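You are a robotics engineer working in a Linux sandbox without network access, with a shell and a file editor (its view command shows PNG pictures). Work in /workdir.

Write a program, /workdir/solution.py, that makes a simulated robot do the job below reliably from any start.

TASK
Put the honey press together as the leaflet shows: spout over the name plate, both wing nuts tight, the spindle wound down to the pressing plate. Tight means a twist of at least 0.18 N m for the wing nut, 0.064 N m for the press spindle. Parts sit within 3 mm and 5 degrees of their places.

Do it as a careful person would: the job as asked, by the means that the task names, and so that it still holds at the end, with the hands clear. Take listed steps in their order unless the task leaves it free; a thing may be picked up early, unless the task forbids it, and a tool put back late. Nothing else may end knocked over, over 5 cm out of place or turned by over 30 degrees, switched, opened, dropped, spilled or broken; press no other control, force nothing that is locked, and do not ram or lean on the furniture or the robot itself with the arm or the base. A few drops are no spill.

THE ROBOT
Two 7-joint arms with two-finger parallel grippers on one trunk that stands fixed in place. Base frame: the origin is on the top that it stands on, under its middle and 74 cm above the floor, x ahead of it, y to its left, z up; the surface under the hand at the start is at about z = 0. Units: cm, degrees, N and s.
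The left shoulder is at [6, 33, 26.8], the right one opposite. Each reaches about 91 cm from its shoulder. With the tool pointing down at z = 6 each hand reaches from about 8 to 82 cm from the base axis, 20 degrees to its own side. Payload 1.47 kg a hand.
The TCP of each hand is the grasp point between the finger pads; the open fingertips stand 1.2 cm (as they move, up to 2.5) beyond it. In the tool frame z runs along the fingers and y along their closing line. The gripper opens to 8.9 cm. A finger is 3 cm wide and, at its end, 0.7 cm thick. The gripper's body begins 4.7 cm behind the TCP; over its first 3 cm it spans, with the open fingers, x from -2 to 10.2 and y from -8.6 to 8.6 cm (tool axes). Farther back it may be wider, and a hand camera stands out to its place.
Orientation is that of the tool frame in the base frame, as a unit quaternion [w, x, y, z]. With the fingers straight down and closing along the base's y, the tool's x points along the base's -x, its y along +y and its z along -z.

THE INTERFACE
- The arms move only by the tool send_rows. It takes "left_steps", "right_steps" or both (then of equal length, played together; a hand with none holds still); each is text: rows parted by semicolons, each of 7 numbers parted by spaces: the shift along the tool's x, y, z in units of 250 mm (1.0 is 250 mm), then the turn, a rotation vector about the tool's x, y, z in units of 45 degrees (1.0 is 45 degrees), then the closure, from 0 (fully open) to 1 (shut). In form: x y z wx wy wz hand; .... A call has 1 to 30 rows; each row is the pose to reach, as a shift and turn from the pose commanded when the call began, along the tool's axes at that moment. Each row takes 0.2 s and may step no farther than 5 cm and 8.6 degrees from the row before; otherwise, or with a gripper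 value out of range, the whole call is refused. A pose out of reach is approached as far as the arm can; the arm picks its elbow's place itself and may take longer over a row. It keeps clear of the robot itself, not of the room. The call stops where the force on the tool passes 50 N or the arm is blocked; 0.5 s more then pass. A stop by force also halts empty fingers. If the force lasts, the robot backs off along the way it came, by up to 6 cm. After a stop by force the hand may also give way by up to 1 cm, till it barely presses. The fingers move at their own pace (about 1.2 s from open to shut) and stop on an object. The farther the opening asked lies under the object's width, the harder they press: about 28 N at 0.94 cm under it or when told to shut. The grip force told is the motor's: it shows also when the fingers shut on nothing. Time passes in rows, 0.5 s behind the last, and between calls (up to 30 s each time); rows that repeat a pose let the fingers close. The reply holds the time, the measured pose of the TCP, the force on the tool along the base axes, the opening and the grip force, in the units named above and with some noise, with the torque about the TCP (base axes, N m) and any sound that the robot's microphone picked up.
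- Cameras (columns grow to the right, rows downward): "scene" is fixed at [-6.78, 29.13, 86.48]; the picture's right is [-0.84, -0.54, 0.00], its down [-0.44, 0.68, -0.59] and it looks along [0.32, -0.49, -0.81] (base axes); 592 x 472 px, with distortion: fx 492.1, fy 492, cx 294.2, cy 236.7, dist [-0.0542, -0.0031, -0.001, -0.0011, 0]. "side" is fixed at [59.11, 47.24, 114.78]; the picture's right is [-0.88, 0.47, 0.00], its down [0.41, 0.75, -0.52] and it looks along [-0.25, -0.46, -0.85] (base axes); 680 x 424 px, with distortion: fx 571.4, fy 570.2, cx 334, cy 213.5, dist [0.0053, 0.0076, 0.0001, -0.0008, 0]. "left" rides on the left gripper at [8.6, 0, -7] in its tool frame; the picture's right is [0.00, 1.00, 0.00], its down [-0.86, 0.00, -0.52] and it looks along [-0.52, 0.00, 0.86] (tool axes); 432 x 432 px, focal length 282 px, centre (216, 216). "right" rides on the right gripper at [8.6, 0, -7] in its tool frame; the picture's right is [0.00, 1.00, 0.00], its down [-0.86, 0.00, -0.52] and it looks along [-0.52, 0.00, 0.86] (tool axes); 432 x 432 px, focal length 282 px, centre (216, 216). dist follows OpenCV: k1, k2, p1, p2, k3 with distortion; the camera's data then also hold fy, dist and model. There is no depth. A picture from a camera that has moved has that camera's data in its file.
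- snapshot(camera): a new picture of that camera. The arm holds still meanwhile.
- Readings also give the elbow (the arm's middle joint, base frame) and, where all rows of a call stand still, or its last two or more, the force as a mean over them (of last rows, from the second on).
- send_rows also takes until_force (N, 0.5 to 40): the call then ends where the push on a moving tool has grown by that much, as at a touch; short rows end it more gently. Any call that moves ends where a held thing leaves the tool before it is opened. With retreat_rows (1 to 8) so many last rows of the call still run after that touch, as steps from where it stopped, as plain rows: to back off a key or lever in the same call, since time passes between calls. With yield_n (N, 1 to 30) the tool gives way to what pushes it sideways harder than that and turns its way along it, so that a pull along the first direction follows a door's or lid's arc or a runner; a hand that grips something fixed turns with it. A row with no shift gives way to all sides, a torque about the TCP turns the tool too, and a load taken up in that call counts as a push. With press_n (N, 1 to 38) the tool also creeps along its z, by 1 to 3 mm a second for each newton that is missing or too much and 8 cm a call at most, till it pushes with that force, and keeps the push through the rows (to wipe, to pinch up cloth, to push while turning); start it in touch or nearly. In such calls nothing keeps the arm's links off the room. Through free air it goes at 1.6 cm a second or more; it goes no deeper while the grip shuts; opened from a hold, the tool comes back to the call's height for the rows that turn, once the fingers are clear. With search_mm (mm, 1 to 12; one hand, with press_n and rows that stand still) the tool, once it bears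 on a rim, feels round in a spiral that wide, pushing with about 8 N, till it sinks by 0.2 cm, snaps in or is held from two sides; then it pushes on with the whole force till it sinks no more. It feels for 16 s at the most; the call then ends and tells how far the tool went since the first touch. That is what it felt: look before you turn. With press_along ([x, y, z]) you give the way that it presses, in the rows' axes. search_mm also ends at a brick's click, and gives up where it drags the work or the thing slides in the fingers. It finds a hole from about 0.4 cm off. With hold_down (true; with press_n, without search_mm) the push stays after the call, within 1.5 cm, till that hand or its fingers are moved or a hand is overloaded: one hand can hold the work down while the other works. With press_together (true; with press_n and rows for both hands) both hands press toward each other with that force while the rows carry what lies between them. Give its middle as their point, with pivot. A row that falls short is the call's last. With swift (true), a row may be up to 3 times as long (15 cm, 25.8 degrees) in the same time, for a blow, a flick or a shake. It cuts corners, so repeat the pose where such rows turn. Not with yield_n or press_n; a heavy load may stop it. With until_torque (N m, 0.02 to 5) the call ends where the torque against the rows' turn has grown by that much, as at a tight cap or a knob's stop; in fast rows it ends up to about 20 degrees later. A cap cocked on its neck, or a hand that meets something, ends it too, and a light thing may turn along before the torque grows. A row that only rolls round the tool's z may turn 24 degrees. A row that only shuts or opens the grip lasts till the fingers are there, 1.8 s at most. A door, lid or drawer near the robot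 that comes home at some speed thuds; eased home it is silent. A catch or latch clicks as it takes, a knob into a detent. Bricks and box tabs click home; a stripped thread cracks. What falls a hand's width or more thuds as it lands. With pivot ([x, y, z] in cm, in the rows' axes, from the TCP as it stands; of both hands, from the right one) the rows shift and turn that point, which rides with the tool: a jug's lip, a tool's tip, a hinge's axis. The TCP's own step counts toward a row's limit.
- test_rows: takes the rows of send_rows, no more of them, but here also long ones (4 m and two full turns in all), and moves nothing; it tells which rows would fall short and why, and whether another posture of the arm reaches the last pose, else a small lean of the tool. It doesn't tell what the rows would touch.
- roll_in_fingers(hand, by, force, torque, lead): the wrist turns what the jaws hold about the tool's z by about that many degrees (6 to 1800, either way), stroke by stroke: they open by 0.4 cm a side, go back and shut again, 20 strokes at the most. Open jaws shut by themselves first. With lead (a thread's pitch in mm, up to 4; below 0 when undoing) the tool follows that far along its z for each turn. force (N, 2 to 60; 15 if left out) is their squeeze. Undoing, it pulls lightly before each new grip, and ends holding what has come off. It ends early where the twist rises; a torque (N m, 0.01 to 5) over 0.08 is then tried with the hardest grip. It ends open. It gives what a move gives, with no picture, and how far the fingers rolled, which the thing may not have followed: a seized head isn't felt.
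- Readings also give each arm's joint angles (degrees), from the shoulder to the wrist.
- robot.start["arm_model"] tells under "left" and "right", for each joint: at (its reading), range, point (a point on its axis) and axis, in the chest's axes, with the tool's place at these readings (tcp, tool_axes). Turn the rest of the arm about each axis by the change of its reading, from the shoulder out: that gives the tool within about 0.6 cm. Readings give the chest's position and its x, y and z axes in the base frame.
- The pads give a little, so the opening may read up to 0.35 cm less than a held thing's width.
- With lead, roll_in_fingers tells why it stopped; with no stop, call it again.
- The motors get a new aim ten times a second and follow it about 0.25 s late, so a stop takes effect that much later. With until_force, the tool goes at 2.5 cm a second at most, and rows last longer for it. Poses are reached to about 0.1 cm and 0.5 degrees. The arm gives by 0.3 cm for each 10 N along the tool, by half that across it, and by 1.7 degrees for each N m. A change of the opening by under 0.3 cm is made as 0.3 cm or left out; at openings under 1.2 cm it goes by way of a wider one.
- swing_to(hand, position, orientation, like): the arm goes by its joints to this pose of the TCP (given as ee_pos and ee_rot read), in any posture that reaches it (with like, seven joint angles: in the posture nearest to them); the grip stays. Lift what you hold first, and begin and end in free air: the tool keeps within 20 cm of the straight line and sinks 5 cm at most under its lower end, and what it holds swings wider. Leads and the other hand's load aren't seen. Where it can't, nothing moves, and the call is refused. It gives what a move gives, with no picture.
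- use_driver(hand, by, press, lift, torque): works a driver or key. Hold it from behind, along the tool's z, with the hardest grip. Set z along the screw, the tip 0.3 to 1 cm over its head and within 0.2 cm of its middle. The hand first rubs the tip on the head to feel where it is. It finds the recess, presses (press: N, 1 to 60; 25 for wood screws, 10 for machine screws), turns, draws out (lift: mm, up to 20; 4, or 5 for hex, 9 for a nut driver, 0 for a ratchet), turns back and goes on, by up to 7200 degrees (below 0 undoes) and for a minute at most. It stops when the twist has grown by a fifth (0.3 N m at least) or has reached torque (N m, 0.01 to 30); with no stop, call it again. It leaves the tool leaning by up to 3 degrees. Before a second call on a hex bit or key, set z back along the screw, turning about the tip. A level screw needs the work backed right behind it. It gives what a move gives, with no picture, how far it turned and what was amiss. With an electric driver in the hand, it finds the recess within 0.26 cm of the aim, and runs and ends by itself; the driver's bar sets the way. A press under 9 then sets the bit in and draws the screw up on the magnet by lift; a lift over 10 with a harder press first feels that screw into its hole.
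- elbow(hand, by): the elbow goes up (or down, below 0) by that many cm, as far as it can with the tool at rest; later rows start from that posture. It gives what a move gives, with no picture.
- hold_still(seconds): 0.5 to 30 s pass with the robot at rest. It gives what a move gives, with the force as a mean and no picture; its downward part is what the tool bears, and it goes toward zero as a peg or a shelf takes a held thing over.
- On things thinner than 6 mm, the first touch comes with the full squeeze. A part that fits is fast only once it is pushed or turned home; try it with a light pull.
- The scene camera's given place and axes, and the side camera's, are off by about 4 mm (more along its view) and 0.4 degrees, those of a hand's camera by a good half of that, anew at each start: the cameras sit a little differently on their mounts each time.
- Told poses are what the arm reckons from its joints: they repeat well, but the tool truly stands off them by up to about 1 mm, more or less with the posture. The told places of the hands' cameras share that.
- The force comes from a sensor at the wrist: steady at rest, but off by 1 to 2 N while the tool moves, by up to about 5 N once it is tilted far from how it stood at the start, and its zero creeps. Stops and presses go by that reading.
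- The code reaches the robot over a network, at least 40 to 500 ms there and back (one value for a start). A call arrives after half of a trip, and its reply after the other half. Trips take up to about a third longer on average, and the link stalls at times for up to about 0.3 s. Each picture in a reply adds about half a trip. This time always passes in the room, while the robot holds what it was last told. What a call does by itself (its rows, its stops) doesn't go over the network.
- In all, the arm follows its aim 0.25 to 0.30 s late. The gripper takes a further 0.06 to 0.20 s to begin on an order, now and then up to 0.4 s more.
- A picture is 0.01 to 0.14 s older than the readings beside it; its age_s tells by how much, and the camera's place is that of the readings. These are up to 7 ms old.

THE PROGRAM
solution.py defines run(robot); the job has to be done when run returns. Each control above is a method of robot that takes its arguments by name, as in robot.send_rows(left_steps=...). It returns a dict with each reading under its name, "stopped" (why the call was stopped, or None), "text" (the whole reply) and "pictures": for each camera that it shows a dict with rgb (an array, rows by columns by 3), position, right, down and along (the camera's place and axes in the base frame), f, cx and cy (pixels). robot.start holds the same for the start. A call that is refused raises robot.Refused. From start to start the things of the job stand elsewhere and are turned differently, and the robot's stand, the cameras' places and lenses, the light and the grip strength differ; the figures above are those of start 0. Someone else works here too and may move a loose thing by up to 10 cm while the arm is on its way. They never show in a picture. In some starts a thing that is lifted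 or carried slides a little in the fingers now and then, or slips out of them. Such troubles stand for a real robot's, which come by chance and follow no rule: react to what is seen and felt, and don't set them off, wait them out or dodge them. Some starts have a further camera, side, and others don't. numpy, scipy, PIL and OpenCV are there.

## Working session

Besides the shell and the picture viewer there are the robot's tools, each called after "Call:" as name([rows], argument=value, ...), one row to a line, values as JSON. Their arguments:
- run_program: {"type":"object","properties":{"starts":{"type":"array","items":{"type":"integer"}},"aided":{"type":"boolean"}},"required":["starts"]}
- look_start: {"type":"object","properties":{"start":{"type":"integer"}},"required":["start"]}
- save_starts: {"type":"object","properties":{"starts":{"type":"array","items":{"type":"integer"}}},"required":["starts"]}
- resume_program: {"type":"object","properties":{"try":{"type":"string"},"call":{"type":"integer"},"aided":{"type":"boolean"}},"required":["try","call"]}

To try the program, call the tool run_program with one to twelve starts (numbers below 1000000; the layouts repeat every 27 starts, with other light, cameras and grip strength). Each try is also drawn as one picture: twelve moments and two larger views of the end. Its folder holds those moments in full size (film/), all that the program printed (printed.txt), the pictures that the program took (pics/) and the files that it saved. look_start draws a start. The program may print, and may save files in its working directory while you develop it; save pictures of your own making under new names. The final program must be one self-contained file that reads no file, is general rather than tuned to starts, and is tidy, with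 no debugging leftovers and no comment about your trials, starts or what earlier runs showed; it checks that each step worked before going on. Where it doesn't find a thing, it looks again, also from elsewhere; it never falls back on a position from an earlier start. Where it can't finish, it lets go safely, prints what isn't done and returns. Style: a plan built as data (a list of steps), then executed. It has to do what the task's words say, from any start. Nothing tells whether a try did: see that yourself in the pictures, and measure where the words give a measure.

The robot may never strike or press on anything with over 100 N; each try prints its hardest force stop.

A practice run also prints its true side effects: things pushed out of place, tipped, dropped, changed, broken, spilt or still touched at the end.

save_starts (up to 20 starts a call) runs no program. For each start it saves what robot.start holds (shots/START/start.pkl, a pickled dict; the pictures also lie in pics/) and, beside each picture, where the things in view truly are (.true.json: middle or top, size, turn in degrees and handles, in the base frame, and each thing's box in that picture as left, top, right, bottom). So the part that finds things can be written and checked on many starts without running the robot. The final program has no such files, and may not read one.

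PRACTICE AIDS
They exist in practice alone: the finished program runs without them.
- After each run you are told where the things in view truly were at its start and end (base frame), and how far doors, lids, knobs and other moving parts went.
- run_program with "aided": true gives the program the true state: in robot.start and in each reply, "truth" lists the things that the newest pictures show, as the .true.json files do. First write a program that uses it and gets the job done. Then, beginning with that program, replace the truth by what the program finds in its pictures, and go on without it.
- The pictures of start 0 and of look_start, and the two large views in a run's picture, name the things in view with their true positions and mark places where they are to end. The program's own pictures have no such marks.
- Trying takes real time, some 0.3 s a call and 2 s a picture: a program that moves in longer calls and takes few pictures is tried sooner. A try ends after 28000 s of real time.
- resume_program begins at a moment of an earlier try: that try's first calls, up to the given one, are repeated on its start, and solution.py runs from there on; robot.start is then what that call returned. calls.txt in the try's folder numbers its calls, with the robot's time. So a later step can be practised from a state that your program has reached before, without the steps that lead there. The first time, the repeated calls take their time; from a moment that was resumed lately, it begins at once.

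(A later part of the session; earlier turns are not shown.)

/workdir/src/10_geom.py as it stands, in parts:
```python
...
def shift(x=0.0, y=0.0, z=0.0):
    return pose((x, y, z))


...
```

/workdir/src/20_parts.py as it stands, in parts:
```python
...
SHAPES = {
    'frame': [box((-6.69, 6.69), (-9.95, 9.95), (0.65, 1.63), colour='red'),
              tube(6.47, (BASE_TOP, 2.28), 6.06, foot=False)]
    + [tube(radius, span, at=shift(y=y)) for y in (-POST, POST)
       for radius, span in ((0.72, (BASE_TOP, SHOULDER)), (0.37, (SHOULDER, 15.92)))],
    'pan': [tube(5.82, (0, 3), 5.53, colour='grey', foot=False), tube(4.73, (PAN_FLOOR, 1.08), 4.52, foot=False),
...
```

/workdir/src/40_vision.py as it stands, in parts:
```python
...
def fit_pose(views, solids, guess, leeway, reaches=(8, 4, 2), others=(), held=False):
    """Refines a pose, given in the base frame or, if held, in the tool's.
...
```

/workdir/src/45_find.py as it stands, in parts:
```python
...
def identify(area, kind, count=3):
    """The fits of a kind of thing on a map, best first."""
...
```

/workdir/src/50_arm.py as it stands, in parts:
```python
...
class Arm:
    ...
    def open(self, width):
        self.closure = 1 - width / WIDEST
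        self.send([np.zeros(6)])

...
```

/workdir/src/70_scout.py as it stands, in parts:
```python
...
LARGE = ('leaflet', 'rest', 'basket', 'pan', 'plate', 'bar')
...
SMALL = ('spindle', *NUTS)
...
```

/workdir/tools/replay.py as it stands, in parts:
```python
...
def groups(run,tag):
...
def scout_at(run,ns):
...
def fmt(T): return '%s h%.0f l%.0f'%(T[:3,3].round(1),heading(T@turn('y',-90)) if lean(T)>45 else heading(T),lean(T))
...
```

```bash
cd /workdir && cat src/20_parts.py src/70_scout.py
```

```text
# ---------------------------------------------------------------------------- the parts
# Each part has its origin in the middle of its underside, with z up as it ends up in the press.
# The frame's name plate faces its -x; the pan's spout lies along its x.

POST = 7.8            # from the middle of the frame to each post
BASE_TOP = 1.8
SHOULDER = 13.5       # where the cross bar rests on the posts
STUD_TOP = 16.0
PAN_FLOOR = 0.4
COMB_TOP = 5.2
BAR_TOP = 1.6
BUSH_TOP = 2.4
PLATE_TOP = 4.85
KNOB_BOTTOM = 7.6
WING = [(0.8, 0.18), (1.7, 0.65), (2.0, 1.9), (1.73, 2.18), (1.25, 2.18), (0.8, 1.3)]
KNOB = [(2.46 * math.cos(a), 2.46 * math.sin(a)) for lobe in range(0, 360, 60) for a in np.radians([lobe - 7, lobe + 7])]

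SHAPES = {
    'frame': [box((-6.69, 6.69), (-9.95, 9.95), (0.65, 1.63), colour='red'),
              tube(6.47, (BASE_TOP, 2.28), 6.06, foot=False)]
    + [tube(radius, span, at=shift(y=y)) for y in (-POST, POST)
       for radius, span in ((0.72, (BASE_TOP, SHOULDER)), (0.37, (SHOULDER, 15.92)))],
    'pan': [tube(5.82, (0, 3), 5.53, colour='grey', foot=False), tube(4.73, (PAN_FLOOR, 1.08), 4.52, foot=False),
            tube(0.55, (5.8, 8.8), at=shift(z=1.0) @ turn('y', 90))],
    'basket': [tube(4.3, (0, 8), 4.04, colour='yellow', foot=False), tube(4.04, (0, 5.25), foot=False)],
    'plate': [tube(3.93, (0, 0.7), colour='grey', foot=False), tube(1.1, (0.7, 4.78))],
    'bar': [box((-9.69, 9.69), (-1.49, 1.49), (0, 1.57), colour='red'), tube(1.37, (BAR_TOP, BUSH_TOP), 0.76)]
    + [tube(0.44, (1.56, 1.58), at=shift(x), foot=False) for x in (-POST, POST)],
    'nut': [tube(0.89, (0, 1.2), 0.42, colour='amber')]
    + [Solid((-0.16, 0.16), WING, at=turn('z', a) @ turn('x', 90), colour='amber') for a in (0, 180)],
    'spindle': [Solid((KNOB_BOTTOM, 9.1), KNOB, colour='black'), tube(0.57, (0.85, KNOB_BOTTOM), colour='grey'),
                tube(0.4, (0, 0.85))],
    'rest': [box((-7, 7), (-2.2, 2.2), (0, 0.77), colour='wood'), tube(1.7, (0.8, 4), 0.63)]
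    + [tube(0.25, (0.8, 1.7), at=shift(x)) for x in (-5, 5)],
    'leaflet': [Solid((-21, 21), [(-9.6, 0), (9.6, 0), (8.75, 26.2)], at=turn('x', 90), colour='other')],
}


@dataclass
class Lie:
    """A way for a thing to lie about."""
    at: np.ndarray
    period: float           # the angle through which the pose is turned in a search; 0 if the thing is round
    leeway: tuple = (0.8, 0.8, 0.05, 0.3, 0.3, 5)       # how far it may stray along and about its own axes
    colour: str = None      # how it looks from above, if not as when it stands


LIES = {
    'frame': [Lie(shift(), 180)],
    'leaflet': [Lie(turn('z', -30), 60, (2, 2, 0.05, 0.1, 0.5, 4))],
    'rest': [Lie(shift(), 180)],
    'basket': [Lie(shift(), 0), Lie(shift(0, 4, 4.3) @ turn('x', 90), 0, (0.8, 0.05, 0.8, 0.3, 12, 0), 'grey')],
    'pan': [Lie(shift(), 0)],
    'plate': [Lie(shift(), 0)],
    'bar': [Lie(shift(), 180), Lie(shift(z=BUSH_TOP) @ turn('x', 180), 180, (0.8, 0.8, 0.05, 0.3, 2, 5))]
    + [Lie(turn('z', a) @ shift(0, 0.8, 1.5) @ turn('x', 90), 180, (0.8, 0.05, 0.8, 0.3, 5, 0.3)) for a in (0, 180)],
    'spindle': [Lie(shift(z=0.8), 60, (0.8, 0.8, 0.2, 2, 2, 15)), Lie(shift(z=9.1) @ turn('x', 180), 60, (0.8, 0.8, 0.05, 0.3, 0.3, 15))]
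    + [Lie(shift(0, 5, 0.45) @ turn('x', 73) @ turn('z', roll), 360, (0.8, 0.4, 0.8, 5, 8, 12)) for roll in (0, 30)],
    'nut': [Lie(shift(z=0.6), 180, (0.5, 0.5, 0.6, 2, 2, 15)),
            Lie(shift(0, 1.1, 1.1) @ turn('x', 90), 360, (0.5, 0.5, 0.5, 4, 15, 8)),
            Lie(shift(0, 0.9, 1.45) @ turn('x', 127), 360, (0.5, 0.4, 0.4, 3, 8, 8))],
}


# ---------------------------------------------------------------------------- looking about

STATIONS = [(33, -32, 180), (33, 8, 180), (30, 22, 90), (30, -5, 0), (36, -30, 0), (26, -52, -30)]
LARGE = ('leaflet', 'rest', 'basket', 'pan', 'plate', 'bar')
NUTS = ('nut 1', 'nut 2')
SMALL = ('spindle', *NUTS)
NEAR = {'pan': 25, 'basket': 24, 'plate': 22, 'bar': 25, 'nut': 18, 'spindle': 22}     # distances for a close look
FIRM = 0.27         # the least support that a fit from close by must have
SURE = 0.34         # the least, where the part may as well be elsewhere
GOOD = 0.42         # with this much, no other fit is looked for
FEW = 50            # fewer edge points than this tell too little


class Scout:
    """Keeps the bench up to date by looking."""

    def __init__(self, mover):
        self.mover, self.bench, self.poses = mover, mover.bench, mover.bench.poses
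        self.mounted = set()        # the parts that are on the press and move with it
        self.offered = {}           # where parts were last known on the press, before they were seen to sit
        self.refuted = []           # kinds and poses that a close look did not bear out
        self.calibrated, self.surveys = set(), 0
        self.feet = [arm.chain.shoulder[:2] for arm in mover.arms] + [(0, 0)]
        self.robot = [tube(radius, span, at=shift(*foot)) for foot in self.feet for radius, span in ((6.8, (0, 2)), (5, (0, 22)))]

    def area(self, views, cell, middle=None, radius=None, without=()):
        x, y = self.bench.corner
        low, high = np.array([1, y + 0.5]), np.array([x - 0.5, 52])
        if middle is not None:
            low, high = np.maximum(low, middle[:2] - radius), np.minimum(high, middle[:2] + radius)
        return Map(views, low, high, cell, self.robot + self.bench.things(without))

    def survey(self):
        """Looks over the whole table, each time from other places, and finds all that is loose."""
        arm, views = self.mover.arms[0], []
        arm.open(WIDEST)
        aside = 5 * math.sin(2.3 * self.surveys)
        for x, y, azimuth in STATIONS:
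            point = (x - aside, max(y + aside, self.bench.corner[1] + 15), 0)
            with contextlib.suppress(NoRoom):
                views.append(self.mover.look(arm, point, {52: 0, 46: 1}, {24: 0, 12: 0.7}, around(azimuth + 4 * aside)))
            if views and 'frame' not in self.poses:
                x, y = Map(views, (0, -90), (95, 40), 0.4, []).corner()
                self.bench.corner = np.array([max(x, NEAREST_CORNER[0]), min(y, NEAREST_CORNER[1])])
        self.surveys += 1
        self.find_frame(views)
        if arm not in self.calibrated:
            views += self.calibrate(arm)
        self.find_loose(views)

    def find_frame(self, views):
        area = self.area(views, 0.4)
        area.known = self.robot
        fits = identify(area, 'frame')
        if not fits or fits[0].score < 0.3:
            raise Setback('the frame is not in sight')
        old = self.poses.setdefault('frame', fits[0].pose)
        new = min((fits[0].pose @ turn('z', a) for a in (0, 180)), key=lambda T: apart(old, T)[1])
        if apart(old, new)[0] > 0.5 or apart(old, new)[1] > 2:
            self.move_press(new)
            self.calibrated.clear()

    def move_press(self, frame):
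        change = levelled(frame, 0) @ inverse(self.poses['frame'])
        for name in self.mounted | {'frame'}:
            self.poses[name] = change @ self.poses[name]

    def find_loose(self, views):
        self.bench.clutter = []
        before = {name: self.poses[name] for name in NUTS if name in self.poses.keys() - self.mounted - self.offered.keys()}
        for name in set(LARGE + SMALL) - self.mounted:
            self.poses.pop(name, None)
        self.poses.update(self.offered)
        self.offered.clear()
        for names, cell in ((LARGE, 0.4), (SMALL, 0.25)):
            for name in names:
                if name not in self.poses:
                    self.find(name, self.area(views, cell))
            self.bench.clutter = self.bench.clutter or self.area(views, 0.4).clutter()
        if len(before) == 2 and self.poses.keys() >= before.keys():
            # The nuts look alike; the one that has moved least keeps its name.
            old, new = min(itertools.product(NUTS, NUTS), key=lambda pair: apart(before[pair[0]], self.poses[pair[1]])[0])
            self.poses[old], self.poses[new] = self.poses[new], self.poses[old]

    def find(self, name, area):
        """Takes the likeliest place for a thing; less likely are those where a close look has failed."""
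        def merit(fit):
            return fit.score * fit.support / (1 + (apart(fit.pose, self.poses['frame'])[0] / 60) ** 2)

        def doubt(fit):
            return sum(other == kind and apart(T, fit.pose)[0] < 3 for other, T in self.refuted)

        kind = kind_of(name)
        fits = [fit for fit in identify(area, kind, 4)
                if merit(fit) > 0.06 and not (kind in NEAR and self.overlaps(name, fit.pose, area.known))]
        if fits:
            self.poses[name] = max(fits, key=lambda fit: merit(fit) * 0.3 ** doubt(fit)).pose

    def overlaps(self, name, T, solids):
        """Whether a part at T would take up much the same room as other solids, or as its twin."""
        kind = kind_of(name)
        points = apply(T, bulk(kind)[:, :3])
        twins = [middle_of(kind, twin) for other, twin in self.poses.items() if other != name and kind_of(other) == kind]
        return np.mean(np.min([solid.distance(points) for solid in solids], 0) < 0.15) > 0.4 \
            or any(math.dist(twin, middle_of(kind, T)) < 1.8 for twin in twins)

    def calibrate(self, arm):
        """Looks at the frame from four sides and finds from that how the camera sits on the hand."""
        views, frame = [], levelled(self.poses['frame'], 0)
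        for azimuth in (-90, 0, 90, 180):
            with contextlib.suppress(NoRoom):
                views.append(self.mover.look(arm, apply(frame, np.array([0, 0, 4])), {30: 0, 35: 1}, {0: 0, 10: 1}, around(azimuth)))
        solids, others = SHAPES['frame'], [solid for name in self.mounted for solid in shape_of(name, self.poses[name])]
        sights = [(view, solids, lambda v, told=view.told: inverse(told @ nudge(v[:6])) @ frame @ nudge(v[6:]), others)
                  for view in views]
        fit = fit_edges(sights, (0.15, 0.15, 0.3, 0.2, 0.2, 0.15, 0.6, 0.6, 0.005, 0.02, 0.02, 2), (8, 4, 2, 2))
        if len(views) < 3 or fit.support < FIRM:
            raise Setback('the frame does not show clearly from all sides')
        arm.mount = fit.values[:6]
        self.calibrated.add(arm)
        self.move_press(frame @ nudge(fit.values[6:]))
        return views

    def name_plate(self):
        """Turns the frame's pose so that the name plate is on its -x side."""
        arm = self.mover.arms[0]
        face = np.array([(-6.75, y, 1.1) for y in [*np.linspace(-3, 3, 12), *np.linspace(4.2, 6, 6), *np.linspace(-6, -4.2, 6)]])
        sides = sorted((self.poses['frame'] @ turn('z', a) for a in (0, 180)), key=lambda T: -T[0, 0])
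        for side in sides:
            points = apply(side, face)
            choices = {heading(side) + 180 + aside: abs(aside) / 40 for aside in (0, 20, -20, 40, -40, 55, -55)}
            with contextlib.suppress(NoRoom):
                view = self.mover.look(arm, points.mean(0), {28: 0, 22: 0.5, 34: 0.5}, {0: 0, -12: 0, 10: 9}, choices, points)
                shows = view.sees(points, self.bench.things())
                green = pick_up(view.rgb, view.project(points)[None])[0, :, 1]
                middle, flanks = green[:12][shows[:12]], green[12:][shows[12:]]
                if min(len(middle), len(flanks)) > 3 and np.median(middle) > 1.35 * np.median(flanks):
                    self.poses['frame'] = side
                    return
        raise Setback('the name plate is not in sight')

    def pose_of(self, name):
        if name not in self.poses:
            raise Setback(f'the {kind_of(name)} is not in sight')
        return self.poses[name]

    def close_views(self, name, distance):
        """Two pictures of a part from different sides, by the first arm that has room for them."""
        middle = middle_of(kind_of(name), self.pose_of(name))
        spots = middle + np.c_[np.r_[circle(1.5, 4), [(0, 0)]], np.full(5, 0.5)]
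        distances, tilts = {distance: 0, distance + 5: 1, distance + 11: 2}, {0: 0, 15: 0.7, -15: 2.5}
        for arm in self.mover.arms:
            with contextlib.suppress(NoRoom):
                first = self.mover.look(arm, middle, distances, tilts, dict.fromkeys(range(0, 360, 45), 0), spots, [name])
                azimuths = {heading(arm.tool) + a: (180 - abs(a)) / 60 for a in (180, 135, -135, 90, -90, 60, -60, 35, -35)}
                views = [first, self.mover.look(arm, middle, distances, tilts, azimuths, spots, [name])]
                if arm not in self.calibrated:
                    self.calibrate(arm)
                return middle, views
        raise NoRoom(f'no arm has room to look at the {kind_of(name)}')

    def inspect(self, name):
        """Finds from close by how a part lies. Gives the pictures."""
        kind, T = kind_of(name), self.pose_of(name)
        middle, views = self.close_views(name, NEAR[kind])
        area = self.area(views, 0.15 if name in SMALL else 0.3, middle, 9 if name in SMALL else 18, [name])

        def as_known():
            return [fit_pose(views, SHAPES[kind], T, (0.25, 0.25, 0.2, 1.5, 1.5, 6), (12, 5, 2), area.known)]

        def on_table():
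            return identify(area, kind, 2)

        def turned():
            return [fit_pose(views, SHAPES[kind], fit.pose @ turn('z', angle), (0.25, 0.25, 0.2, 1.5, 1.5, 10), (12, 5, 2), area.known)
                    for angle in range(20, {'pan': 360, 'nut': 180, 'spindle': 60}.get(kind, 0), 20)]

        def leaning():
            return [fit_pose(views, SHAPES[kind], guess, (0.6, 0.6, 0.6, 5, 5, 6), (12, 5, 2), area.known)
                    for guess in propped(kind, fit.pose) if kind != 'spindle' or lean(guess) > 45]

        fit = Fit(None, 0.0, 0, T)
        trusted = lean(T) < 25 and T[2, 3] > 1.5 or kind == 'basket' and lean(T) > 25
        first = (as_known, turned, on_table) if trusted else (on_table, as_known, turned)
        for search in (*first, leaning):
            if fit.support < GOOD:
                fit = max([fit] + [other for other in search() if other.support > fit.support + 0.04
                                   and other.count > FEW and not self.overlaps(name, other.pose, area.known)],
                          key=lambda other: other.support)
        if fit.support < SURE:
            self.refuted.append((kind, T))
            raise Setback(f'the {kind} is no longer where it was')
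        self.poses[name] = fit.pose
        return views

    def hiders(self, views, without):
        """What may hide a thing in these pictures: the other things, and what the hand holds."""
        arm = views[0].arm
        held = shape_of(arm.held, arm.tool @ arm.load) if arm.held else []
        return held + self.bench.things([*without, *(arm.held for arm in self.mover.arms)])

    def refit(self, name, views, leeway):
        """Corrects the pose of a thing that should be about where it was. leeway is along the base axes."""
        T = self.pose_of(name)
        leeway = np.sqrt(np.reshape(leeway, (2, 3)) ** 2 @ T[:3, :3] ** 2).ravel()
        fit = fit_pose(views, SHAPES[kind_of(name)], T, leeway, (12, 5, 2), self.hiders(views, [name]))
        if fit.support < FIRM or apart(T, fit.pose)[0] > 1:
            raise Setback(f'the {kind_of(name)} is no longer where it was')
        self.poses[name] = fit.pose
        return fit.pose

    def see_press(self, views, leeway, singly=None):
        """The poses of the frame and of all that is on it, as these pictures show them.

        They are fitted as one body, and then the part named by singly on its own.
        """
        names, T = self.mounted | {'frame'}, self.poses['frame']
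        solids = [solid for name in sorted(names) for solid in shape_of(name, inverse(T) @ self.poses[name])]
        fit = fit_pose(views, solids, T, (leeway, leeway, 0.08, 0.12, 0.12, 4 * leeway), (12, 5, 2), self.hiders(views, names))
        firm = fit.support >= FIRM and apart(T, fit.pose)[0] < 1
        if not firm and fit.count > 2 * FEW:
            raise Setback('the frame is no longer where it was')
        seen = {name: (fit.pose if firm else T) @ inverse(T) @ self.poses[name] for name in names}
        if singly:
            fit = fit_pose(views, SHAPES[singly], seen[singly], (0.06, 0.06, 0.02, 0.05, 0.05, 0.3), (3, 2),
                           self.hiders(views, [singly]))
            if fit.support >= FIRM and fit.count > FEW:
                seen[singly] = fit.pose
        return seen

    def in_hand(self, arm, view):
        """Finds how the held part sits in the fingers, even if it has slid in them."""
        down = -arm.tool[2, :3]
        pads = shift(z=fingertip(arm.opening) - 0.7) @ turn('y', math.degrees(math.atan2(down[0], down[2])))
        guesses = [(inverse(arm.grip.at), 0.03), (arm.load, 0.015)] \
            + [(shift(*slide * down) @ pads @ turn('y', angle) @ inverse(pads) @ arm.load, 0)
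               for slide in (0, 0.5) for angle in (0, 6, -6, 14, -14) if slide or angle]
        fits, others = [], self.bench.things([arm.held])
        for load, favour in guesses:
            fit = fit_pose([view], shape_of(arm.held, inverse(pads) @ load), pads, (0.11, 0.05, 0.22, 2, 4, 2.5),
                           (12, 5, 2), others, held=True)
            fits.append((fit.support + favour, fit.support, fit.pose @ inverse(pads) @ load))
        _, support, load = max(fits, key=lambda fit: fit[0])
        if support < FIRM:
            raise Setback(f'the {kind_of(arm.held)} does not sit in the fingers as it should')
        arm.load = load
```

```bash
cd /workdir && sed -n '170,222p;646,700p' runs/042_start353/log.txt | cut -c1-200; cat src/45_find.py
```

```text
>>> survey []
  #154 t256 send_rows r  p[46.25, -32.49, 10.19] F[-0.3, -0.6, -0.2] T[0.09, -0.05, 0.01] w8.84 g0    
  #155 t257 send_rows r  p[46.21, -32.47, 21.43] F[-0.5, -0.4, 0.1] T[0.06, -0.07, 0.0] w8.84 g0    
  #156 t259 swing_to r  p[43.39, -34.24, 31.2] F[-0.3, -0.3, -0.1] T[0.05, -0.06, 0.01] w8.84 g0 dq 2.4   q[-26.0, -23.8, 21.5, 125.1, 5.5, 75.3, -37.6]
  #157 t262 swing_to r  p[36.95, -33.55, 41.18] F[-0.3, -0.6, -0.1] T[0.08, -0.04, 0.0] w8.84 g0 dq 0.5   q[-56.4, -37.1, 37.7, 109.7, 14.1, 102.8, 46.0]
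  #158 t264 swing_to r  p[34.75, -30.46, 42.79] F[-0.2, -0.3, -0.2] T[0.05, -0.03, 0.0] w8.84 g0 dq 1.5   q[-70.6, -42.8, 46.0, 102.0, 17.9, 116.3, 88.7]
  #159 t265 swing_to r  p[34.05, -26.98, 42.09] F[-0.3, -0.3, 0.1] T[0.04, -0.06, -0.01] w8.84 g0 dq 0.8   q[-87.3, -50.2, 54.7, 94.4, 22.9, 130.4, 129.4]
  #160 t266 send_rows r  p[34.17, -26.97, 42.11] F[-0.3, -0.4, 0.0] T[0.05, -0.05, -0.01] w8.84 g0    
  #161 t267 send_rows r  p[34.16, -26.98, 42.11] F[-0.3, -0.4, 0.0] T[0.06, -0.05, -0.02] w8.84 g0    
  #162 t268 hold_still r {'seconds': 0.5} p[34.17, -26.98, 42.11] F[-0.2, -0.5, -0.1] T[0.07, -0.03, -0.03] w8.84 g0    
  #164 t272 swing_to r  p[33.07, -14.41, 50.71] F[-0.3, -0.4, -0.1] T[0.06, -0.05, 0.0] w8.84 g0 dq 0.6   q[-22.5, -19.0, 38.6, 81.8, 13.9, 118.5, 0.0]
  #165 t275 swing_to r  p[25.51, 10.76, 42.25] F[-0.1, -0.4, 0.1] T[0.06, -0.03, 0.0] w8.84 g0 dq 1.2   q[42.9, 12.8, 22.8, 68.9, 4.3, 106.9, -128.3]
  #166 t276 send_rows r  p[25.57, 10.74, 42.15] F[0.1, -0.4, 0.3] T[0.06, 0.0, -0.01] w8.84 g0    
  #167 t276 send_rows r  p[25.56, 10.72, 42.26] F[-0.3, -0.3, -0.1] T[0.04, -0.05, 0.0] w8.84 g0    
  #168 t278 hold_still r {'seconds': 0.5} p[25.57, 10.72, 42.26] F[-0.3, -0.3, -0.1] T[0.04, -0.04, -0.01] w8.84 g0    
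  #170 t281 send_rows r  p[27.49, 20.87, 42.07] F[-0.3, -0.6, -0.2] T[0.09, -0.04, -0.03] w8.84 g0    
  #171 t282 send_rows r  p[27.5, 20.87, 42.06] F[-0.1, -0.6, -0.1] T[0.08, -0.02, -0.01] w8.84 g0    
  #172 t282 send_rows r  p[27.62, 20.85, 42.15] F[-0.2, -0.5, -0.2] T[0.08, -0.04, -0.02] w8.84 g0    
  #173 t283 hold_still r {'seconds': 0.5} p[27.61, 20.85, 42.14] F[-0.1, -0.6, -0.3] T[0.09, -0.01, -0.01] w8.84 g0    
  #175 t287 send_rows r  p[29.95, -0.3, 42.23] F[-0.3, -0.2, -0.1] T[0.02, -0.06, 0.01] w8.84 g0    
  #176 t288 send_rows r  p[29.96, -0.27, 42.23] F[-0.4, -0.2, 0.0] T[0.02, -0.05, 0.01] w8.84 g0    
  #177 t288 send_rows r  p[30.06, -0.29, 42.19] F[-0.5, -0.2, 0.1] T[0.02, -0.06, 0.01] w8.84 g0    
  #178 t289 hold_still r {'seconds': 0.5} p[30.02, -0.26, 42.2] F[-0.5, -0.2, 0.1] T[0.03, -0.06, 0.01] w8.84 g0    
  #180 t291 swing_to r  p[36.79, -9.3, 39.34] F[-0.3, -0.4, -0.1] T[0.06, -0.04, -0.01] w8.84 g0 dq 0.3   q[13.0, -24.5, 14.8, 115.0, 15.2, 81.4, 22.9]
  #181 t292 swing_to r  p[35.26, -14.9, 41.16] F[-0.4, -0.3, -0.3] T[0.04, -0.05, 0.0] w8.84 g0 dq 0.5   q[9.1, -35.3, 12.2, 120.8, 14.1, 82.5, 13.7]
  #182 t293 swing_to r  p[33.03, -19.89, 42.21] F[-0.1, -0.2, -0.1] T[0.04, -0.02, 0.0] w8.84 g0 dq 0.7   q[4.9, -46.0, 9.9, 126.4, 13.1, 83.7, 4.5]
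  #183 t294 swing_to r  p[30.33, -24.12, 42.53] F[0.0, -0.3, -0.3] T[0.05, -0.01, 0.02] w8.84 g0 dq 0.6   q[-0.5, -56.6, 7.9, 131.9, 12.9, 85.3, -5.5]
  #184 t295 swing_to r  p[27.39, -27.64, 42.12] F[-0.8, -0.2, 0.1] T[0.03, -0.1, 0.01] w8.84 g0 dq 1.0   q[-3.7, -67.6, 5.3, 137.7, 11.2, 86.2, -14.1]
  #185 t296 send_rows r  p[27.5, -27.51, 42.12] F[-0.3, -0.3, -0.2] T[0.05, -0.05, 0.02] w8.84 g0    
  #186 t297 send_rows r  p[27.49, -27.52, 42.11] F[-0.3, -0.3, -0.3] T[0.05, -0.05, 0.02] w8.84 g0    
  #187 t298 hold_still r {'seconds': 0.5} p[27.49, -27.52, 42.11] F[-0.4, -0.3, -0.2] T[0.05, -0.05, 0.02] w8.84 g0    
  #189 t300 send_rows r  p[25.98, -33.94, 42.22] F[-0.3, -0.2, -0.2] T[0.04, -0.04, 0.01] w8.84 g0    
  #190 t301 send_rows r  p[26.0, -33.92, 42.21] F[-0.1, -0.2, -0.1] T[0.03, -0.01, 0.01] w8.84 g0    
  #191 t302 send_rows r  p[26.0, -33.92, 42.2] F[-0.1, -0.1, 0.0] T[0.02, -0.02, 0.01] w8.84 g0    
  #192 t303 hold_still r {'seconds': 0.5} p[26.0, -33.92, 42.2] F[-0.1, -0.2, 0.0] T[0.03, 0.0, 0.01] w8.84 g0    
    found frame [ 32.99 -10.45   0.  ] h0.1 l0.0 sup 0.58 n1604
    found leaflet [ 62.02 -10.48   0.02] h-0.0 l0.3 sup 0.69 n208
    found rest [ 46.19 -13.38   0.03] h90.1 l0.1 sup 0.59 n797
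    found basket [ 74.5  -40.73   4.31] h175.8 l90.2 r-0 sup 0.64 n35
    found pan [19.3   8.88 -0.03] h78.2 l0.0 sup 0.50 n609
    found plate [ 28.7  -32.45   0.  ] h0.0 l0.1 sup 0.61 n214
    found bar [37.01 14.02  0.05] h84.7 l0.2 sup 0.63 n477
    found spindle [44.8  -9.73  1.14] h162.4 l79.7 r-4 sup 0.48 n328
    found nut 1 [ 38.21 -29.42   1.39] h144.9 l125.4 r-1 sup 0.57 n164
    found nut 2 [ 46.44 -31.94   1.51] h-161.2 l126.4 r1 sup 0.57 n140
    corner [ 73.2 -48. ] clutter [(array([ 6.6, 45.7]), 6.3), (array([67.8, 47.7]), 4.6), (array([40.2, 39.3]), 4.2), (array([55.8, 47.3]), 4.2), (array([12.6, 48.1]), 4.1), (array([40.2, 43.7]), 3.3)
>> mount ['nut 1']
>>>> sits ['nut 1']
>>>>>> inspect ['nut 1']
  #194 t314 send_rows r  p[37.51, -28.59, 21.35] F[-0.6, -0.3, 0.0] T[0.06, -0.08, 0.0] w8.84 g0    
  #195 t314 send_rows r  p[37.49, -28.61, 21.39] F[-0.4, -0.5, -0.1] T[0.08, -0.06, 0.01] w8.84 g0    
  #196 t316 send_rows r  p[37.51, -28.62, 10.1] F[-0.5, -0.4, -0.2] T[0.05, -0.06, 0.01] w8.84 g0    
  #197 t317 hold_still r {'seconds': 0.5} p[37.51, -28.61, 10.13] F[-0.4, -0.4, -0.2] T[0.06, -0.06, 0.01] w8.84 g0    
>>>> survey []
  #532 t889 send_rows r  p[24.92, -30.25, 61.44] F[0.1, -0.3, 0.2] T[0.05, 0.02, 0.03] w8.89 g0    
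  #533 t890 send_rows l  p[32.77, 52.29, 22.36] F[-0.5, 0.2, 1.0] T[0.01, -0.13, -0.02] w8.89 g0    
  #534 t892 swing_to l  p[39.13, 38.78, 47.76] F[-0.9, 0.0, 0.9] T[0.03, -0.16, -0.02] w8.89 g0 dq 1.9   q[-8.1, -20.0, -1.3, 95.1, -0.5, 105.0, 0.6]
  #535 t894 swing_to r  p[29.76, -25.89, 52.95] F[-0.2, -0.4, 0.2] T[0.07, -0.04, 0.02] w8.89 g0 dq 1.8   q[-50.7, -47.6, 33.5, 93.0, 11.0, 117.1, 69.6]
  #536 t896 swing_to r  p[36.86, -30.59, 42.04] F[-0.1, -0.3, -0.1] T[0.04, -0.02, -0.02] w8.89 g0 dq 0.7   q[-97.7, -45.9, 59.7, 90.2, 24.3, 130.2, 136.7]
  #537 t897 send_rows r  p[36.88, -30.39, 42.19] F[-0.1, -0.4, 0.1] T[0.05, -0.03, -0.02] w8.89 g0    
  #538 t898 send_rows r  p[36.87, -30.48, 42.09] F[0.0, -0.2, -0.1] T[0.03, -0.01, -0.01] w8.89 g0    
  #539 t899 hold_still r {'seconds': 0.5} p[36.9, -30.43, 42.14] F[0.0, -0.4, 0.0] T[0.05, -0.02, -0.02] w8.89 g0    
  #541 t903 swing_to r  p[35.14, -16.35, 50.96] F[-0.2, -0.3, 0.2] T[0.05, -0.03, 0.0] w8.89 g0 dq 1.3   q[-25.3, -18.1, 36.4, 81.7, 15.6, 117.2, 6.4]
  #542 t906 swing_to r  p[28.0, 8.8, 42.21] F[0.1, 0.1, 0.2] T[0.0, 0.0, -0.01] w8.89 g0 dq 7.7   q[37.4, 9.6, 22.8, 73.3, 6.5, 104.6, -123.0]
  #543 t907 send_rows r  p[28.0, 8.78, 42.22] F[0.0, -0.1, 0.2] T[0.02, -0.02, 0.0] w8.89 g0    
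  #544 t908 send_rows r  p[28.08, 8.8, 42.2] F[0.1, -0.1, 0.0] T[0.03, 0.01, 0.0] w8.89 g0    
  #545 t909 hold_still r {'seconds': 0.5} p[28.08, 8.8, 42.2] F[0.2, -0.2, 0.1] T[0.03, 0.01, 0.0] w8.89 g0    
  #547 t912 send_rows r  p[29.21, 18.17, 42.08] F[0.1, -0.6, 0.0] T[0.08, 0.0, 0.01] w8.89 g0    
  #548 t913 send_rows r  p[29.24, 18.14, 42.1] F[0.2, -0.5, 0.1] T[0.07, 0.02, 0.02] w8.89 g0    
  #549 t914 send_rows r  p[29.31, 18.15, 42.12] F[-0.2, -0.6, -0.3] T[0.1, -0.03, -0.01] w8.89 g0    
  #550 t915 hold_still r {'seconds': 0.5} p[29.32, 18.15, 42.11] F[-0.2, -0.5, -0.3] T[0.09, -0.04, -0.01] w8.89 g0    
  #552 t918 send_rows r  p[32.8, -3.58, 42.28] F[0.1, -0.1, -0.2] T[0.02, 0.01, 0.0] w8.89 g0    
  #553 t919 send_rows r  p[32.8, -3.54, 42.3] F[0.0, -0.1, 0.1] T[0.02, -0.01, 0.0] w8.89 g0    
  #554 t920 send_rows r  p[32.79, -3.54, 42.3] F[-0.1, -0.1, 0.2] T[0.03, -0.02, 0.0] w8.89 g0    
  #555 t921 hold_still r {'seconds': 0.5} p[32.79, -3.54, 42.3] F[-0.1, -0.2, 0.2] T[0.04, -0.02, 0.01] w8.89 g0    
  #557 t923 swing_to r  p[36.91, -13.22, 44.65] F[0.0, -0.5, 0.0] T[0.08, -0.01, 0.03] w8.89 g0 dq 0.2   q[10.9, -33.8, 19.1, 115.3, 0.7, 79.5, 26.3]
  #558 t924 swing_to r  p[34.11, -22.77, 44.04] F[0.2, -0.4, -0.1] T[0.06, 0.01, 0.02] w8.89 g0 dq 0.5   q[1.0, -48.7, 13.2, 126.0, 5.5, 81.4, 9.1]
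  #559 t926 swing_to r  p[29.93, -29.23, 42.14] F[-0.1, -0.4, 0.0] T[0.07, -0.01, 0.03] w8.89 g0 dq 1.0   q[-8.9, -64.0, 7.5, 136.9, 10.4, 82.8, -7.8]
  #560 t927 send_rows r  p[29.86, -29.34, 42.05] F[-0.1, -0.5, -0.1] T[0.08, -0.02, 0.04] w8.89 g0    
  #561 t928 send_rows r  p[29.86, -29.33, 42.05] F[0.0, -0.6, -0.2] T[0.09, -0.02, 0.04] w8.89 g0    
  #562 t929 hold_still r {'seconds': 0.5} p[29.86, -29.33, 42.05] F[-0.1, -0.5, -0.1] T[0.08, -0.03, 0.04] w8.89 g0    
  #564 t931 send_rows r  p[28.37, -34.68, 42.26] F[0.1, -0.2, -0.2] T[0.03, 0.02, 0.0] w8.89 g0    
  #565 t932 send_rows r  p[28.34, -34.66, 42.21] F[0.1, -0.1, -0.2] T[0.02, 0.0, 0.01] w8.89 g0    
  #566 t933 send_rows r  p[28.34, -34.65, 42.22] F[0.0, -0.1, -0.1] T[0.02, -0.01, 0.0] w8.89 g0    
  #567 t934 hold_still r {'seconds': 0.5} p[28.34, -34.65, 42.22] F[0.0, -0.1, -0.3] T[0.02, -0.01, 0.0] w8.89 g0    
    found frame [ 32.95 -10.43   0.  ] h-0.1 l0.0 sup 0.58 n591
    found nut 1 [ 32.93 -18.23  15.77] h42.8 l0.0 sup 0.66 n155
    found leaflet [ 61.99 -10.45   0.03] h0.0 l0.3 sup 0.66 n268
    found rest [ 46.2 -13.4   0. ] h90.2 l0.1 sup 0.58 n804
    found basket [ 74.87 -39.72   4.32] h179.2 l90.1 r-0 sup 0.73 n38
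    found pan [19.27  8.88 -0.02] h78.5 l0.1 sup 0.51 n567
    found plate [ 28.71 -32.49   0.  ] h0.0 l0.0 sup 0.60 n211
    found bar [37.01 14.    0.02] h84.7 l0.2 sup 0.64 n469
    found spindle [44.71 -9.75  1.28] h162.0 l80.6 r-4 sup 0.49 n344
    corner [ 73.2 -48. ] clutter [(array([ 6.2, 46.5]), 5.9), (array([56.2, 47.7]), 4.7), (array([40.6, 38.5]), 4.4), (array([61. , 47.7]), 4.4), (array([39.8, 42.9]), 3.8), (array([45.4, 38.1]), 3.7)
>> mount ['nut 2']
>>>> sits ['nut 2']
>>>>>> inspect ['nut 2']
!!!!!! inspect: the nut is not in sight
!!!!! inspect: the nut is not in sight
!!!! sits: the nut is not in sight
!!! sits: the nut is not in sight
!! mount: the nut is not in sight
>> recover []
>>> clear_hands []
  #569 t945 hold_still r {'seconds': 1.5} p[28.34, -34.65, 42.22] F[0.0, -0.1, -0.2] T[0.02, -0.01, 0.0] w8.89 g0    
  #570 t947 hold_still r {'seconds': 1.5} p[28.34, -34.65, 42.22] F[-0.1, -0.2, -0.2] T[0.03, -0.03, 0.01] w8.89 g0    
>>>> survey []

# ---------------------------------------------------------------------------- finding things

class Map:
    """A level grid on which several pictures are laid over each other. Known solids are left out."""

    def __init__(self, views, low, high, cell, known):
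        self.views, self.low, self.cell, self.known = views, np.array(low), cell, known
        self.places = np.stack(np.meshgrid(*[np.arange(a, b, cell) for a, b in zip(low, high)]), -1)
        self.shape, self.sights = self.places.shape[:2], {}

    def sight(self, view, z):
        """Where the cells at height z show in a picture, and whether they do."""
        if (view, z) not in self.sights:
            eye = view.camera[:3, 3]
            points = apply(inverse(view.camera), np.dstack([self.places, np.full(self.shape, z)]))
            pixels = view.pixels(points)
            shadows = [eye[:2] + (c[:, :2] - eye[:2]) * (eye[2] - z) / (eye[2] - c[:, 2:].clip(z, eye[2] - 1))
                       for c in (solid.corners for solid in self.known) if c[:, 2].max() > z - 0.2]
            hidden = stencil(self.shape, [(shadow - self.low) / self.cell for shadow in shadows])
            self.sights[view, z] = pixels, view.inside(pixels) * (points[..., 2] > 1) * (1 - hidden) * pick_up(view.clear, pixels)
        return self.sights[view, z]

    def layer(self, colour, z):
        """How well the cells at height z match a colour. One sight of the table rules out all 'other'."""
        sights = [self.sight(view, z) for view in self.views]
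        match = np.array([pick_up(view.colours[colour], pixels) for view, (pixels, _) in zip(self.views, sights)])
        shows = np.array([shows for _, shows in sights])
        if colour == 'other':
            return np.float32(1 - np.max((1 - match) * shows, 0))
        return np.float32(np.sum(match * shows, 0) / (np.sum(shows, 0) + 0.05))

    def match(self, colour, points, hider):
        """How well points match a colour, in the pictures that show them past what is known and the hider."""
        shows = np.array([view.sees(points, self.known + [hider]) for view in self.views])
        match = np.array([pick_up(view.colours[colour], view.project(points)[None])[0] for view in self.views])
        return np.sum(match * shows, 0) / (np.sum(shows, 0) + 0.05)

    def corner(self):
        """The table's far right corner: where it ends along many of the rows, and along many of the columns."""
        table = ndimage.binary_opening(self.layer('table', 0) > 0.55, np.ones((5, 5)))
        labels, count = ndimage.label(table)
        if not count:
            raise Setback('the table is not in sight')
        table = labels == 1 + np.bincount(labels[table] - 1).argmax()
        far = np.where(table, self.places[..., 0], -np.inf).max(1)[table.any(1)]
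        right = np.where(table, self.places[..., 1], np.inf).min(0)[table.any(0)]
        return np.percentile(far, 90), np.percentile(right, 15)

    def clutter(self):
        """Tubes that cover the larger patches where something unknown hides the table."""
        shown = np.any([self.sight(view, 0)[1] > 0.5 for view in self.views], 0)
        hidden = ndimage.binary_closing((self.layer('other', 0) > 0.6) & shown, np.ones((3, 3)))
        sizes = cv2.distanceTransform(np.uint8(hidden), cv2.DIST_L2, 5) * self.cell
        tubes = []
        while sizes.max() > 2.3 and len(tubes) < 20:
            radius, middle = float(sizes.max()), self.places[np.unravel_index(sizes.argmax(), self.shape)]
            tubes.append(tube(radius + 0.7, (0, 15 if radius < 8 else 27), at=shift(*middle)))
            sizes[np.linalg.norm(self.places - middle, axis=2) < radius + 0.7] = 0
        return tubes

    def search(self, solids, lie, count):
        """The places where the pattern of these solids stands out best, as (score, pose)."""
        areas = {}
        for solid in placed(solids, lie.at):
            if solid.colour:
                areas.setdefault(lie.colour or solid.colour, []).append(solid.corners)
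        levels = {colour: self.layer(colour, round(2 * np.percentile(np.concatenate(corners)[:, 2], 60)) / 2)
                  for colour, corners in areas.items()}
        extent = np.hypot(*np.concatenate(sum(areas.values(), []))[:, :2].T).max()
        half = int((extent + 2) / self.cell)
        yaws = np.linspace(0, lie.period, math.ceil(lie.period / max(4, 30 / extent)) or 1, endpoint=False)
        scores = np.zeros((len(yaws), *self.shape), np.float32)
        for score, yaw in zip(scores, yaws):
            masks = {colour: stencil((2 * half + 1,) * 2, [apply(turn('z', yaw), c)[:, :2] / self.cell + half for c in corners])
                     for colour, corners in areas.items()}
            away = cv2.distanceTransform(1 - np.max(list(masks.values()), 0), cv2.DIST_L2, 5) * self.cell
            for colour, mask in masks.items():
                around = (away > 0.3) & (cv2.distanceTransform(1 - mask, cv2.DIST_L2, 5) * self.cell < 1.5)
                kernel = (mask - around * mask.sum() / max(around.sum(), 1)) / np.sum(list(masks.values()))
                score += cv2.filter2D(levels[colour], -1, np.float32(kernel), borderType=cv2.BORDER_REPLICATE)
        best = scores.max(0)
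        peaks = np.argwhere((best == ndimage.maximum_filter(best, int(3 / self.cell))) & (best > 0.15))
        return [(best[i, j], standing(*self.places[i, j], 0, yaws[scores[:, i, j].argmax()]) @ lie.at)
                for i, j in sorted(peaks, key=lambda peak: -best[tuple(peak)])[:count]]


def turned_to_spout(area, T):
    """The pan's pose, turned to where its spout shows."""
    guesses = [T @ turn('z', yaw) for yaw in range(0, 360, 4)]
    along = np.array([(x, y, 1.3) for y in (0, -1.2, 1.2) for x in (6.8, 7.4, 8.0, 8.5)])
    grey = area.match('grey', np.concatenate([apply(guess, along) for guess in guesses]), SHAPES['pan'][0].placed(T))
    contrast = grey.reshape(len(guesses), 3, -1).mean(2) @ [1, -0.5, -0.5]
    return guesses[ndimage.uniform_filter1d(contrast, 3, mode='wrap').argmax()]


def turned_to_mouth(area, T):
    """The pose of a basket on its side, turned to where its edges fit and its comb shows."""
    def merit(fit):
        mouth = apply(fit.pose, np.c_[circle(2, 8), np.full(8, 7.8)])
        return fit.support + 0.2 * area.match('yellow', mouth, tube(4.3, (0, 7.7), at=fit.pose)).mean()

    guesses = [T @ shift(z=4) @ turn('y', angle) @ shift(z=-4) for angle in range(0, 360, 30)]
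    return max((fit_pose(area.views, SHAPES['basket'], guess, LIES['basket'][1].leeway, others=area.known) for guess in guesses),
               key=merit).pose


def identify(area, kind, count=3):
    """The fits of a kind of thing on a map, best first."""
    fits = []
    for lie in LIES[kind]:
        for score, guess in area.search(SHAPES[kind], lie, count):
            fit = fit_pose(area.views, SHAPES[kind], guess, lie.leeway, others=area.known)
            turned = {'pan': turned_to_spout, 'basket': lie.colour and turned_to_mouth}.get(kind)
            if turned:
                fit = fit_pose(area.views, SHAPES[kind], turned(area, fit.pose), lie.leeway, others=area.known)
            fit.score = score
            fits.append(fit)
    return sorted(fits, key=lambda fit: -fit.score * fit.support)


def propped(kind, T):
    """Poses near T in which a part leans one way or another, as when it rests on something."""
    corners = np.concatenate([solid.corners for solid in placed(SHAPES[kind], T)])
    middle, poses = corners.mean(0), []
    for azimuth, angle in itertools.product(range(0, 360, 45), (9, 20)):
        tip = shift(*middle) @ turn('z', azimuth) @ turn('x', angle) @ turn('z', -azimuth) @ shift(*-middle)
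        poses.append(shift(z=corners[:, 2].min() - apply(tip, corners)[:, 2].min()) @ tip @ T)
    return poses
```

```bash
cd /workdir && cat tools/replay.py tmp/p1.py; sed -n '60,163p' src/40_vision.py
```

```text
# replays the surveys / inspects of traced runs with the present src
exec(open('/workdir/tools/dv.py').read())
import types,time
def groups(run,tag):
    fs=sorted(glob.glob(f'/workdir/runs/{run}/s*.pkl')); G=[]; last=None
    for f in fs:
        t=os.path.basename(f)[6:-4]; n=int(os.path.basename(f)[1:5])
        if t==tag or (tag=='survey' and t=='calibrate' and last in('survey','calibrate') and G):
            if last in (tag,'calibrate') and G and len(G[-1])<(2 if tag=='inspect' else 10 if t=='calibrate' else 6) and (t==last or t=='calibrate'): G[-1].append(n)
            elif t==tag: G.append([n])
        last=t
    return G
def scout_at(run,ns):
    V=[views(run,'s%04d*'%n)[0] for n in ns]
    later=sorted(f for f in glob.glob(f'/workdir/runs/{run}/s*.pkl') if int(os.path.basename(f)[1:5])>ns[-1])
    e=V[-1].d['extra']; e2=pickle.load(open(later[0],'rb'))['extra'] if later else e
    for v in V: v.arm.mount=e2['mount'] if not np.any(e['mount']) else v.d['extra']['mount']
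    bench=Bench(); bench.corner=e2['corner']; bench.poses.update(e['poses']); bench.clutter=[tube(r,(0,h),at=shift(*c)) for c,r,h in e.get('tubes',[])]
    arms=[types.SimpleNamespace(chain=types.SimpleNamespace(shoulder=np.array([6,y,26.8])),held=None) for y in(-33,33)]
    s=Scout(types.SimpleNamespace(bench=bench,arms=arms)); s.mounted=set(e['mounted'])
    return s,V,e,e2
def fmt(T): return '%s h%.0f l%.0f'%(T[:3,3].round(1),heading(T@turn('y',-90)) if lean(T)>45 else heading(T),lean(T))
def survey(run,ns):
    s,V,e,e2=scout_at(run,ns); s.poses['frame']=e2['poses']['frame']; s.find_loose(V); return s,V,e2
import sys
exec(open('/workdir/tools/replay.py').read())
def inspect(run,ns,name,T=None):
    s,V,e,e2=scout_at(run,ns)
    if T is not None: s.poses[name]=T
    s.close_views=lambda n,d:(middle_of(kind_of(n),s.poses[n]),V)
    s.inspect(name); return s.poses[name]
for run in sys.argv[1:]:
    log=open(f'/workdir/runs/{run}/log.txt').read()
    i=log.index('DROP nut 1'); n0=int(re.search(r'#(\d+)',log[i:]).group(1))
    G=[g for g in groups(run,'survey') if g[0]>n0][:6]
    for g in G:
        t=time.time(); s,V,e2=survey(run,g); print(run,g[0],'survey',[(n,fmt(s.poses[n])) for n in SMALL if n in s.poses and n not in s.mounted],'%.0fs'%(time.time()-t),flush=True)
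    for g in [g for g in groups(run,'inspect') if g[0]>n0 and len(g)==2][:7]:
        try: print('  inspect',g,fmt(inspect(run,g,'nut 1')),flush=True)
        except Setback as e: print('  inspect',g,e)
        self.contrast = smooth @ np.float32([[0.2, 0.9, 0.3], [0.3, -0.9, 0.3], [0.15, 0, -0.6]])
        self.grain = 1.2 * np.median(np.linalg.norm(np.diff(self.contrast, axis=0), axis=2))
        self.colours = sort_colours(self.rgb, arm.hues)
        self.hand = placed(hand_solids(arm.opening), self.tool)
        self.clear = 1 - np.float32(stencil(self.rgb.shape[:2], [self.project(solid.corners) for solid in self.hand]))

    @property
    def camera(self):
        return self.told @ nudge(self.arm.mount)

    def pixels(self, points):
        """Where points given in the camera's frame show."""
        return self.focal * points[..., :2] / np.maximum(points[..., 2:], 0.5) + self.middle

    def project(self, points):
        return self.pixels(apply(inverse(self.camera), points))

    def inside(self, pixels, rim=2):
        return np.all((pixels > rim) & (pixels < self.size - 1 - rim), -1)

    def sees(self, points, others=()):
        """Which of the points are in the picture and not hidden."""
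        seen = apply(inverse(self.camera), points)
        return self.inside(self.pixels(seen), 4) & (seen[:, 2] > 2) & ~concealed(self.camera[:3, 3], points, [*others, *self.hand])

    def outline(self, solids, T, others=(), step=5):
        """Visible edge points of solids at T (camera frame): in their frame, as pixels, their normals."""
        eye = inverse(T)[:3, 3]
        spacing = step * max(np.linalg.norm(eye), 8) / self.focal
        points, tangents = map(np.concatenate, zip(*[solid.edges(eye, spacing) for solid in solids]))
        keep = self.sees(apply(self.camera @ T, points), others)
        for solid in solids:
            keep[keep] = ~solid.hides(eye, points[keep])
        pixels = self.pixels(apply(T, points[keep]))
        along = unit(self.pixels(apply(T, points[keep] + 0.01 * tangents[keep])) - pixels)
        return points[keep], pixels, along[:, ::-1] * [1, -1]

    def crossings(self, pixels, normals, reach):
        """The four clearest edges on each normal: how far off they lie, and how clear they are (0 to 1)."""
        steps = np.arange(-reach - 2, reach + 2.01, 0.5)
        line = pixels[:, None] + normals[:, None] * steps[:, None]
        aside = (normals[:, ::-1] * [1, -1])[:, None]
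        profile = sum(pick_up(self.contrast, line + k * aside) for k in (-2, -1, 0, 1, 2)) / 5
        strength = np.linalg.norm(profile[:, 2:] - profile[:, :-2], axis=2)
        before, here, after = strength[:, :-2], strength[:, 1:-1], strength[:, 2:]
        offsets = steps[2:-2] + np.clip(0.25 * (before - after) / np.minimum(before - 2 * here + after, -1e-6), -0.5, 0.5)
        above = np.where((here >= before) & (here > after), np.maximum(here - self.grain, 0), 0)
        best = np.argsort(-above, 1)[:, :4]
        above = np.take_along_axis(above, best, 1)
        return np.take_along_axis(offsets, best, 1), above / (above + 0.015 + 0.25 * above[:, :1])


@dataclass
class Fit:
    values: np.ndarray
    support: float      # how well the model's visible edges lie on edges of the pictures, 0 to 0.8
    count: int
    pose: np.ndarray = None
    score: float = 1.0  # how well the colours match, where they were looked at


def fit_edges(sights, leeway, reaches):
    """Finds the values that lay models on the edges of pictures.

    A sight is (view, solids, place, others): place(values) is the solids' pose in the camera's
    frame, and others may hide them. leeway tells how far from zero each value is likely to be.
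    """
    leeway = np.array(leeway, float)
    values = np.zeros(len(leeway))
    for reach in reaches:
        found = []
        for view, solids, place, others in sights:
            points, pixels, normals = view.outline(solids, place(values), others)
            if len(points) > 3:
                moved = [view.pixels(apply(place(values + step), points)) - pixels for step in np.diag(leeway) * 1e-3]
                found.append((np.sum(np.array(moved) * normals, 2).T * 1e3, *view.crossings(pixels, normals, reach)))
        if not found:
            return Fit(values, 0.0, 0)
        slope, offsets, clearness = map(np.concatenate, zip(*found))
        step = np.zeros(len(leeway))
        for scale in np.geomspace(reach * 0.6, max(0.6, reach * 0.2), 12):
            misses = offsets - (slope @ step)[:, None]
            belief = clearness * np.exp(-0.5 * (misses / scale) ** 2)
            weight = belief / (belief.sum(1, keepdims=True) + 0.25) / (2 * scale) ** 2
            matrix = slope.T @ (slope * weight.sum(1)[:, None]) + np.eye(len(leeway))
            step += 1.6 ** (scale > 1) * np.linalg.solve(matrix, slope.T @ np.sum(weight * misses, 1) - values / leeway - step)
        values = values + step * leeway
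    support = np.mean(np.max(clearness * np.exp(-(misses / 1.2) ** 2), 1))
    return Fit(values, support, len(slope))


def fit_pose(views, solids, guess, leeway, reaches=(8, 4, 2), others=(), held=False):
    """Refines a pose, given in the base frame or, if held, in the tool's.

    leeway has six values: shifts and turns along the guess's own axes.
    """
    def sight(view):
        start = inverse(view.camera) @ (view.tool @ guess if held else guess)
        return view, solids, lambda values: start @ nudge(values), others

    fit = fit_edges([sight(view) for view in views], np.maximum(leeway, 1e-4), reaches)
    fit.pose = guess @ nudge(fit.values)
    return fit
```

```bash
cd /workdir && cat > tmp/b1.py <<'E'
exec(open('/workdir/tools/replay.py').read())
run='042_start353'
for g in groups(run,'survey'):
    s,V,e,e2=scout_at(run,g); s.poses['frame']=e2['poses']['frame']
    for n in set(LARGE+SMALL)-s.mounted: s.poses.pop(n,None)
    s.bench.clutter=[]
    area=s.area(V,0.4)
    T=shift(14.37,-20.62,0)
    f=fit_pose(V,SHAPES['basket'],T,(0.3,0.3,0.05,0.3,0.3,1),(8,4,2),area.known)
    print(g[0],len(g),'true: sup %.2f n %d'%(f.support,f.count),[(fmt(x.pose),round(float(x.score),2),round(x.support,2),x.count) for x in identify(area,'basket',4)[:3]],flush=True)
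    if g==groups(run,'survey')[1]:
        import PIL.Image as I
        I.fromarray(np.vstack([np.hstack([np.uint8(v.d['rgb']) if 'rgb' in v.d else np.uint8(v.rgb*255) for v in V[k:k+3]]) for k in (0,3)])).save('tmp/m.png')
E
python3 tmp/b1.py
```

```text
9 10 true: sup 0.53 n 606 [('[ 14.4 -20.6   0. ] h0 l0', 0.55, np.float64(0.53), 606), ('[52.3 46.1  4.3] h5 l90', 0.67, np.float64(0.31), 146), ('[52.3 46.2  4.3] h5 l90', 0.54, np.float64(0.31), 145)]
163 6 true: sup 0.54 n 359 [('[ 14.4 -20.6   0. ] h-0 l0', 0.47, np.float64(0.54), 359), ('[ 75.2 -40.    4.3] h96 l90', 0.43, np.float64(0.42), 35), ('[29.  44.7  4.3] h-112 l90', 0.48, np.float64(0.3), 147)]
291 6 true: sup 0.55 n 313 [('[ 14.4 -20.6   0. ] h-0 l0', 0.39, np.float64(0.55), 313), ('[ 14.4 -20.6   0. ] h-0 l0', 0.39, np.float64(0.55), 313), ('[22.5 41.4  4.3] h2 l90', 0.45, np.float64(0.32), 81)]
427 6 true: sup 0.52 n 367 [('[55.  50.5  4.3] h-87 l90', 0.6, np.float64(0.4), 41), ('[ 14.4 -20.6   0. ] h-0 l0', 0.45, np.float64(0.53), 367), ('[ 14.4 -20.6   0. ] h-0 l0', 0.45, np.float64(0.53), 367)]
540 6 true: sup 0.52 n 390 [('[ 14.4 -20.6   0. ] h0 l0', 0.41, np.float64(0.52), 390), ('[25.  45.3  4.3] h-68 l90', 0.52, np.float64(0.32), 143), ('[59.2 44.4  4.3] h141 l90', 0.44, np.float64(0.34), 75)]
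576 6 true: sup 0.52 n 373 [('[ 14.3 -20.6   0. ] h0 l0', 0.38, np.float64(0.52), 373), ('[ 14.3 -20.6   0. ] h0 l0', 0.38, np.float64(0.52), 373), ('[29.4 44.6  4.3] h-121 l90', 0.45, np.float64(0.31), 106)]
611 6 true: sup 0.53 n 353 [('[ 14.4 -20.6   0. ] h-0 l0', 0.53, np.float64(0.53), 353), ('[29.2 44.8  4.3] h-114 l90', 0.46, np.float64(0.32), 155), ('[18.7  5.1  4.3] h81 l90', 0.43, np.float64(0.3), 306)]
649 6 true: sup 0.53 n 348 [('[ 14.4 -20.6   0. ] h0 l0', 0.55, np.float64(0.53), 348), ('[23.9 10.6  4.3] h-160 l90', 0.45, np.float64(0.34), 309), ('[27.8 38.2  4.3] h109 l90', 0.46, np.float64(0.3), 180)]
```

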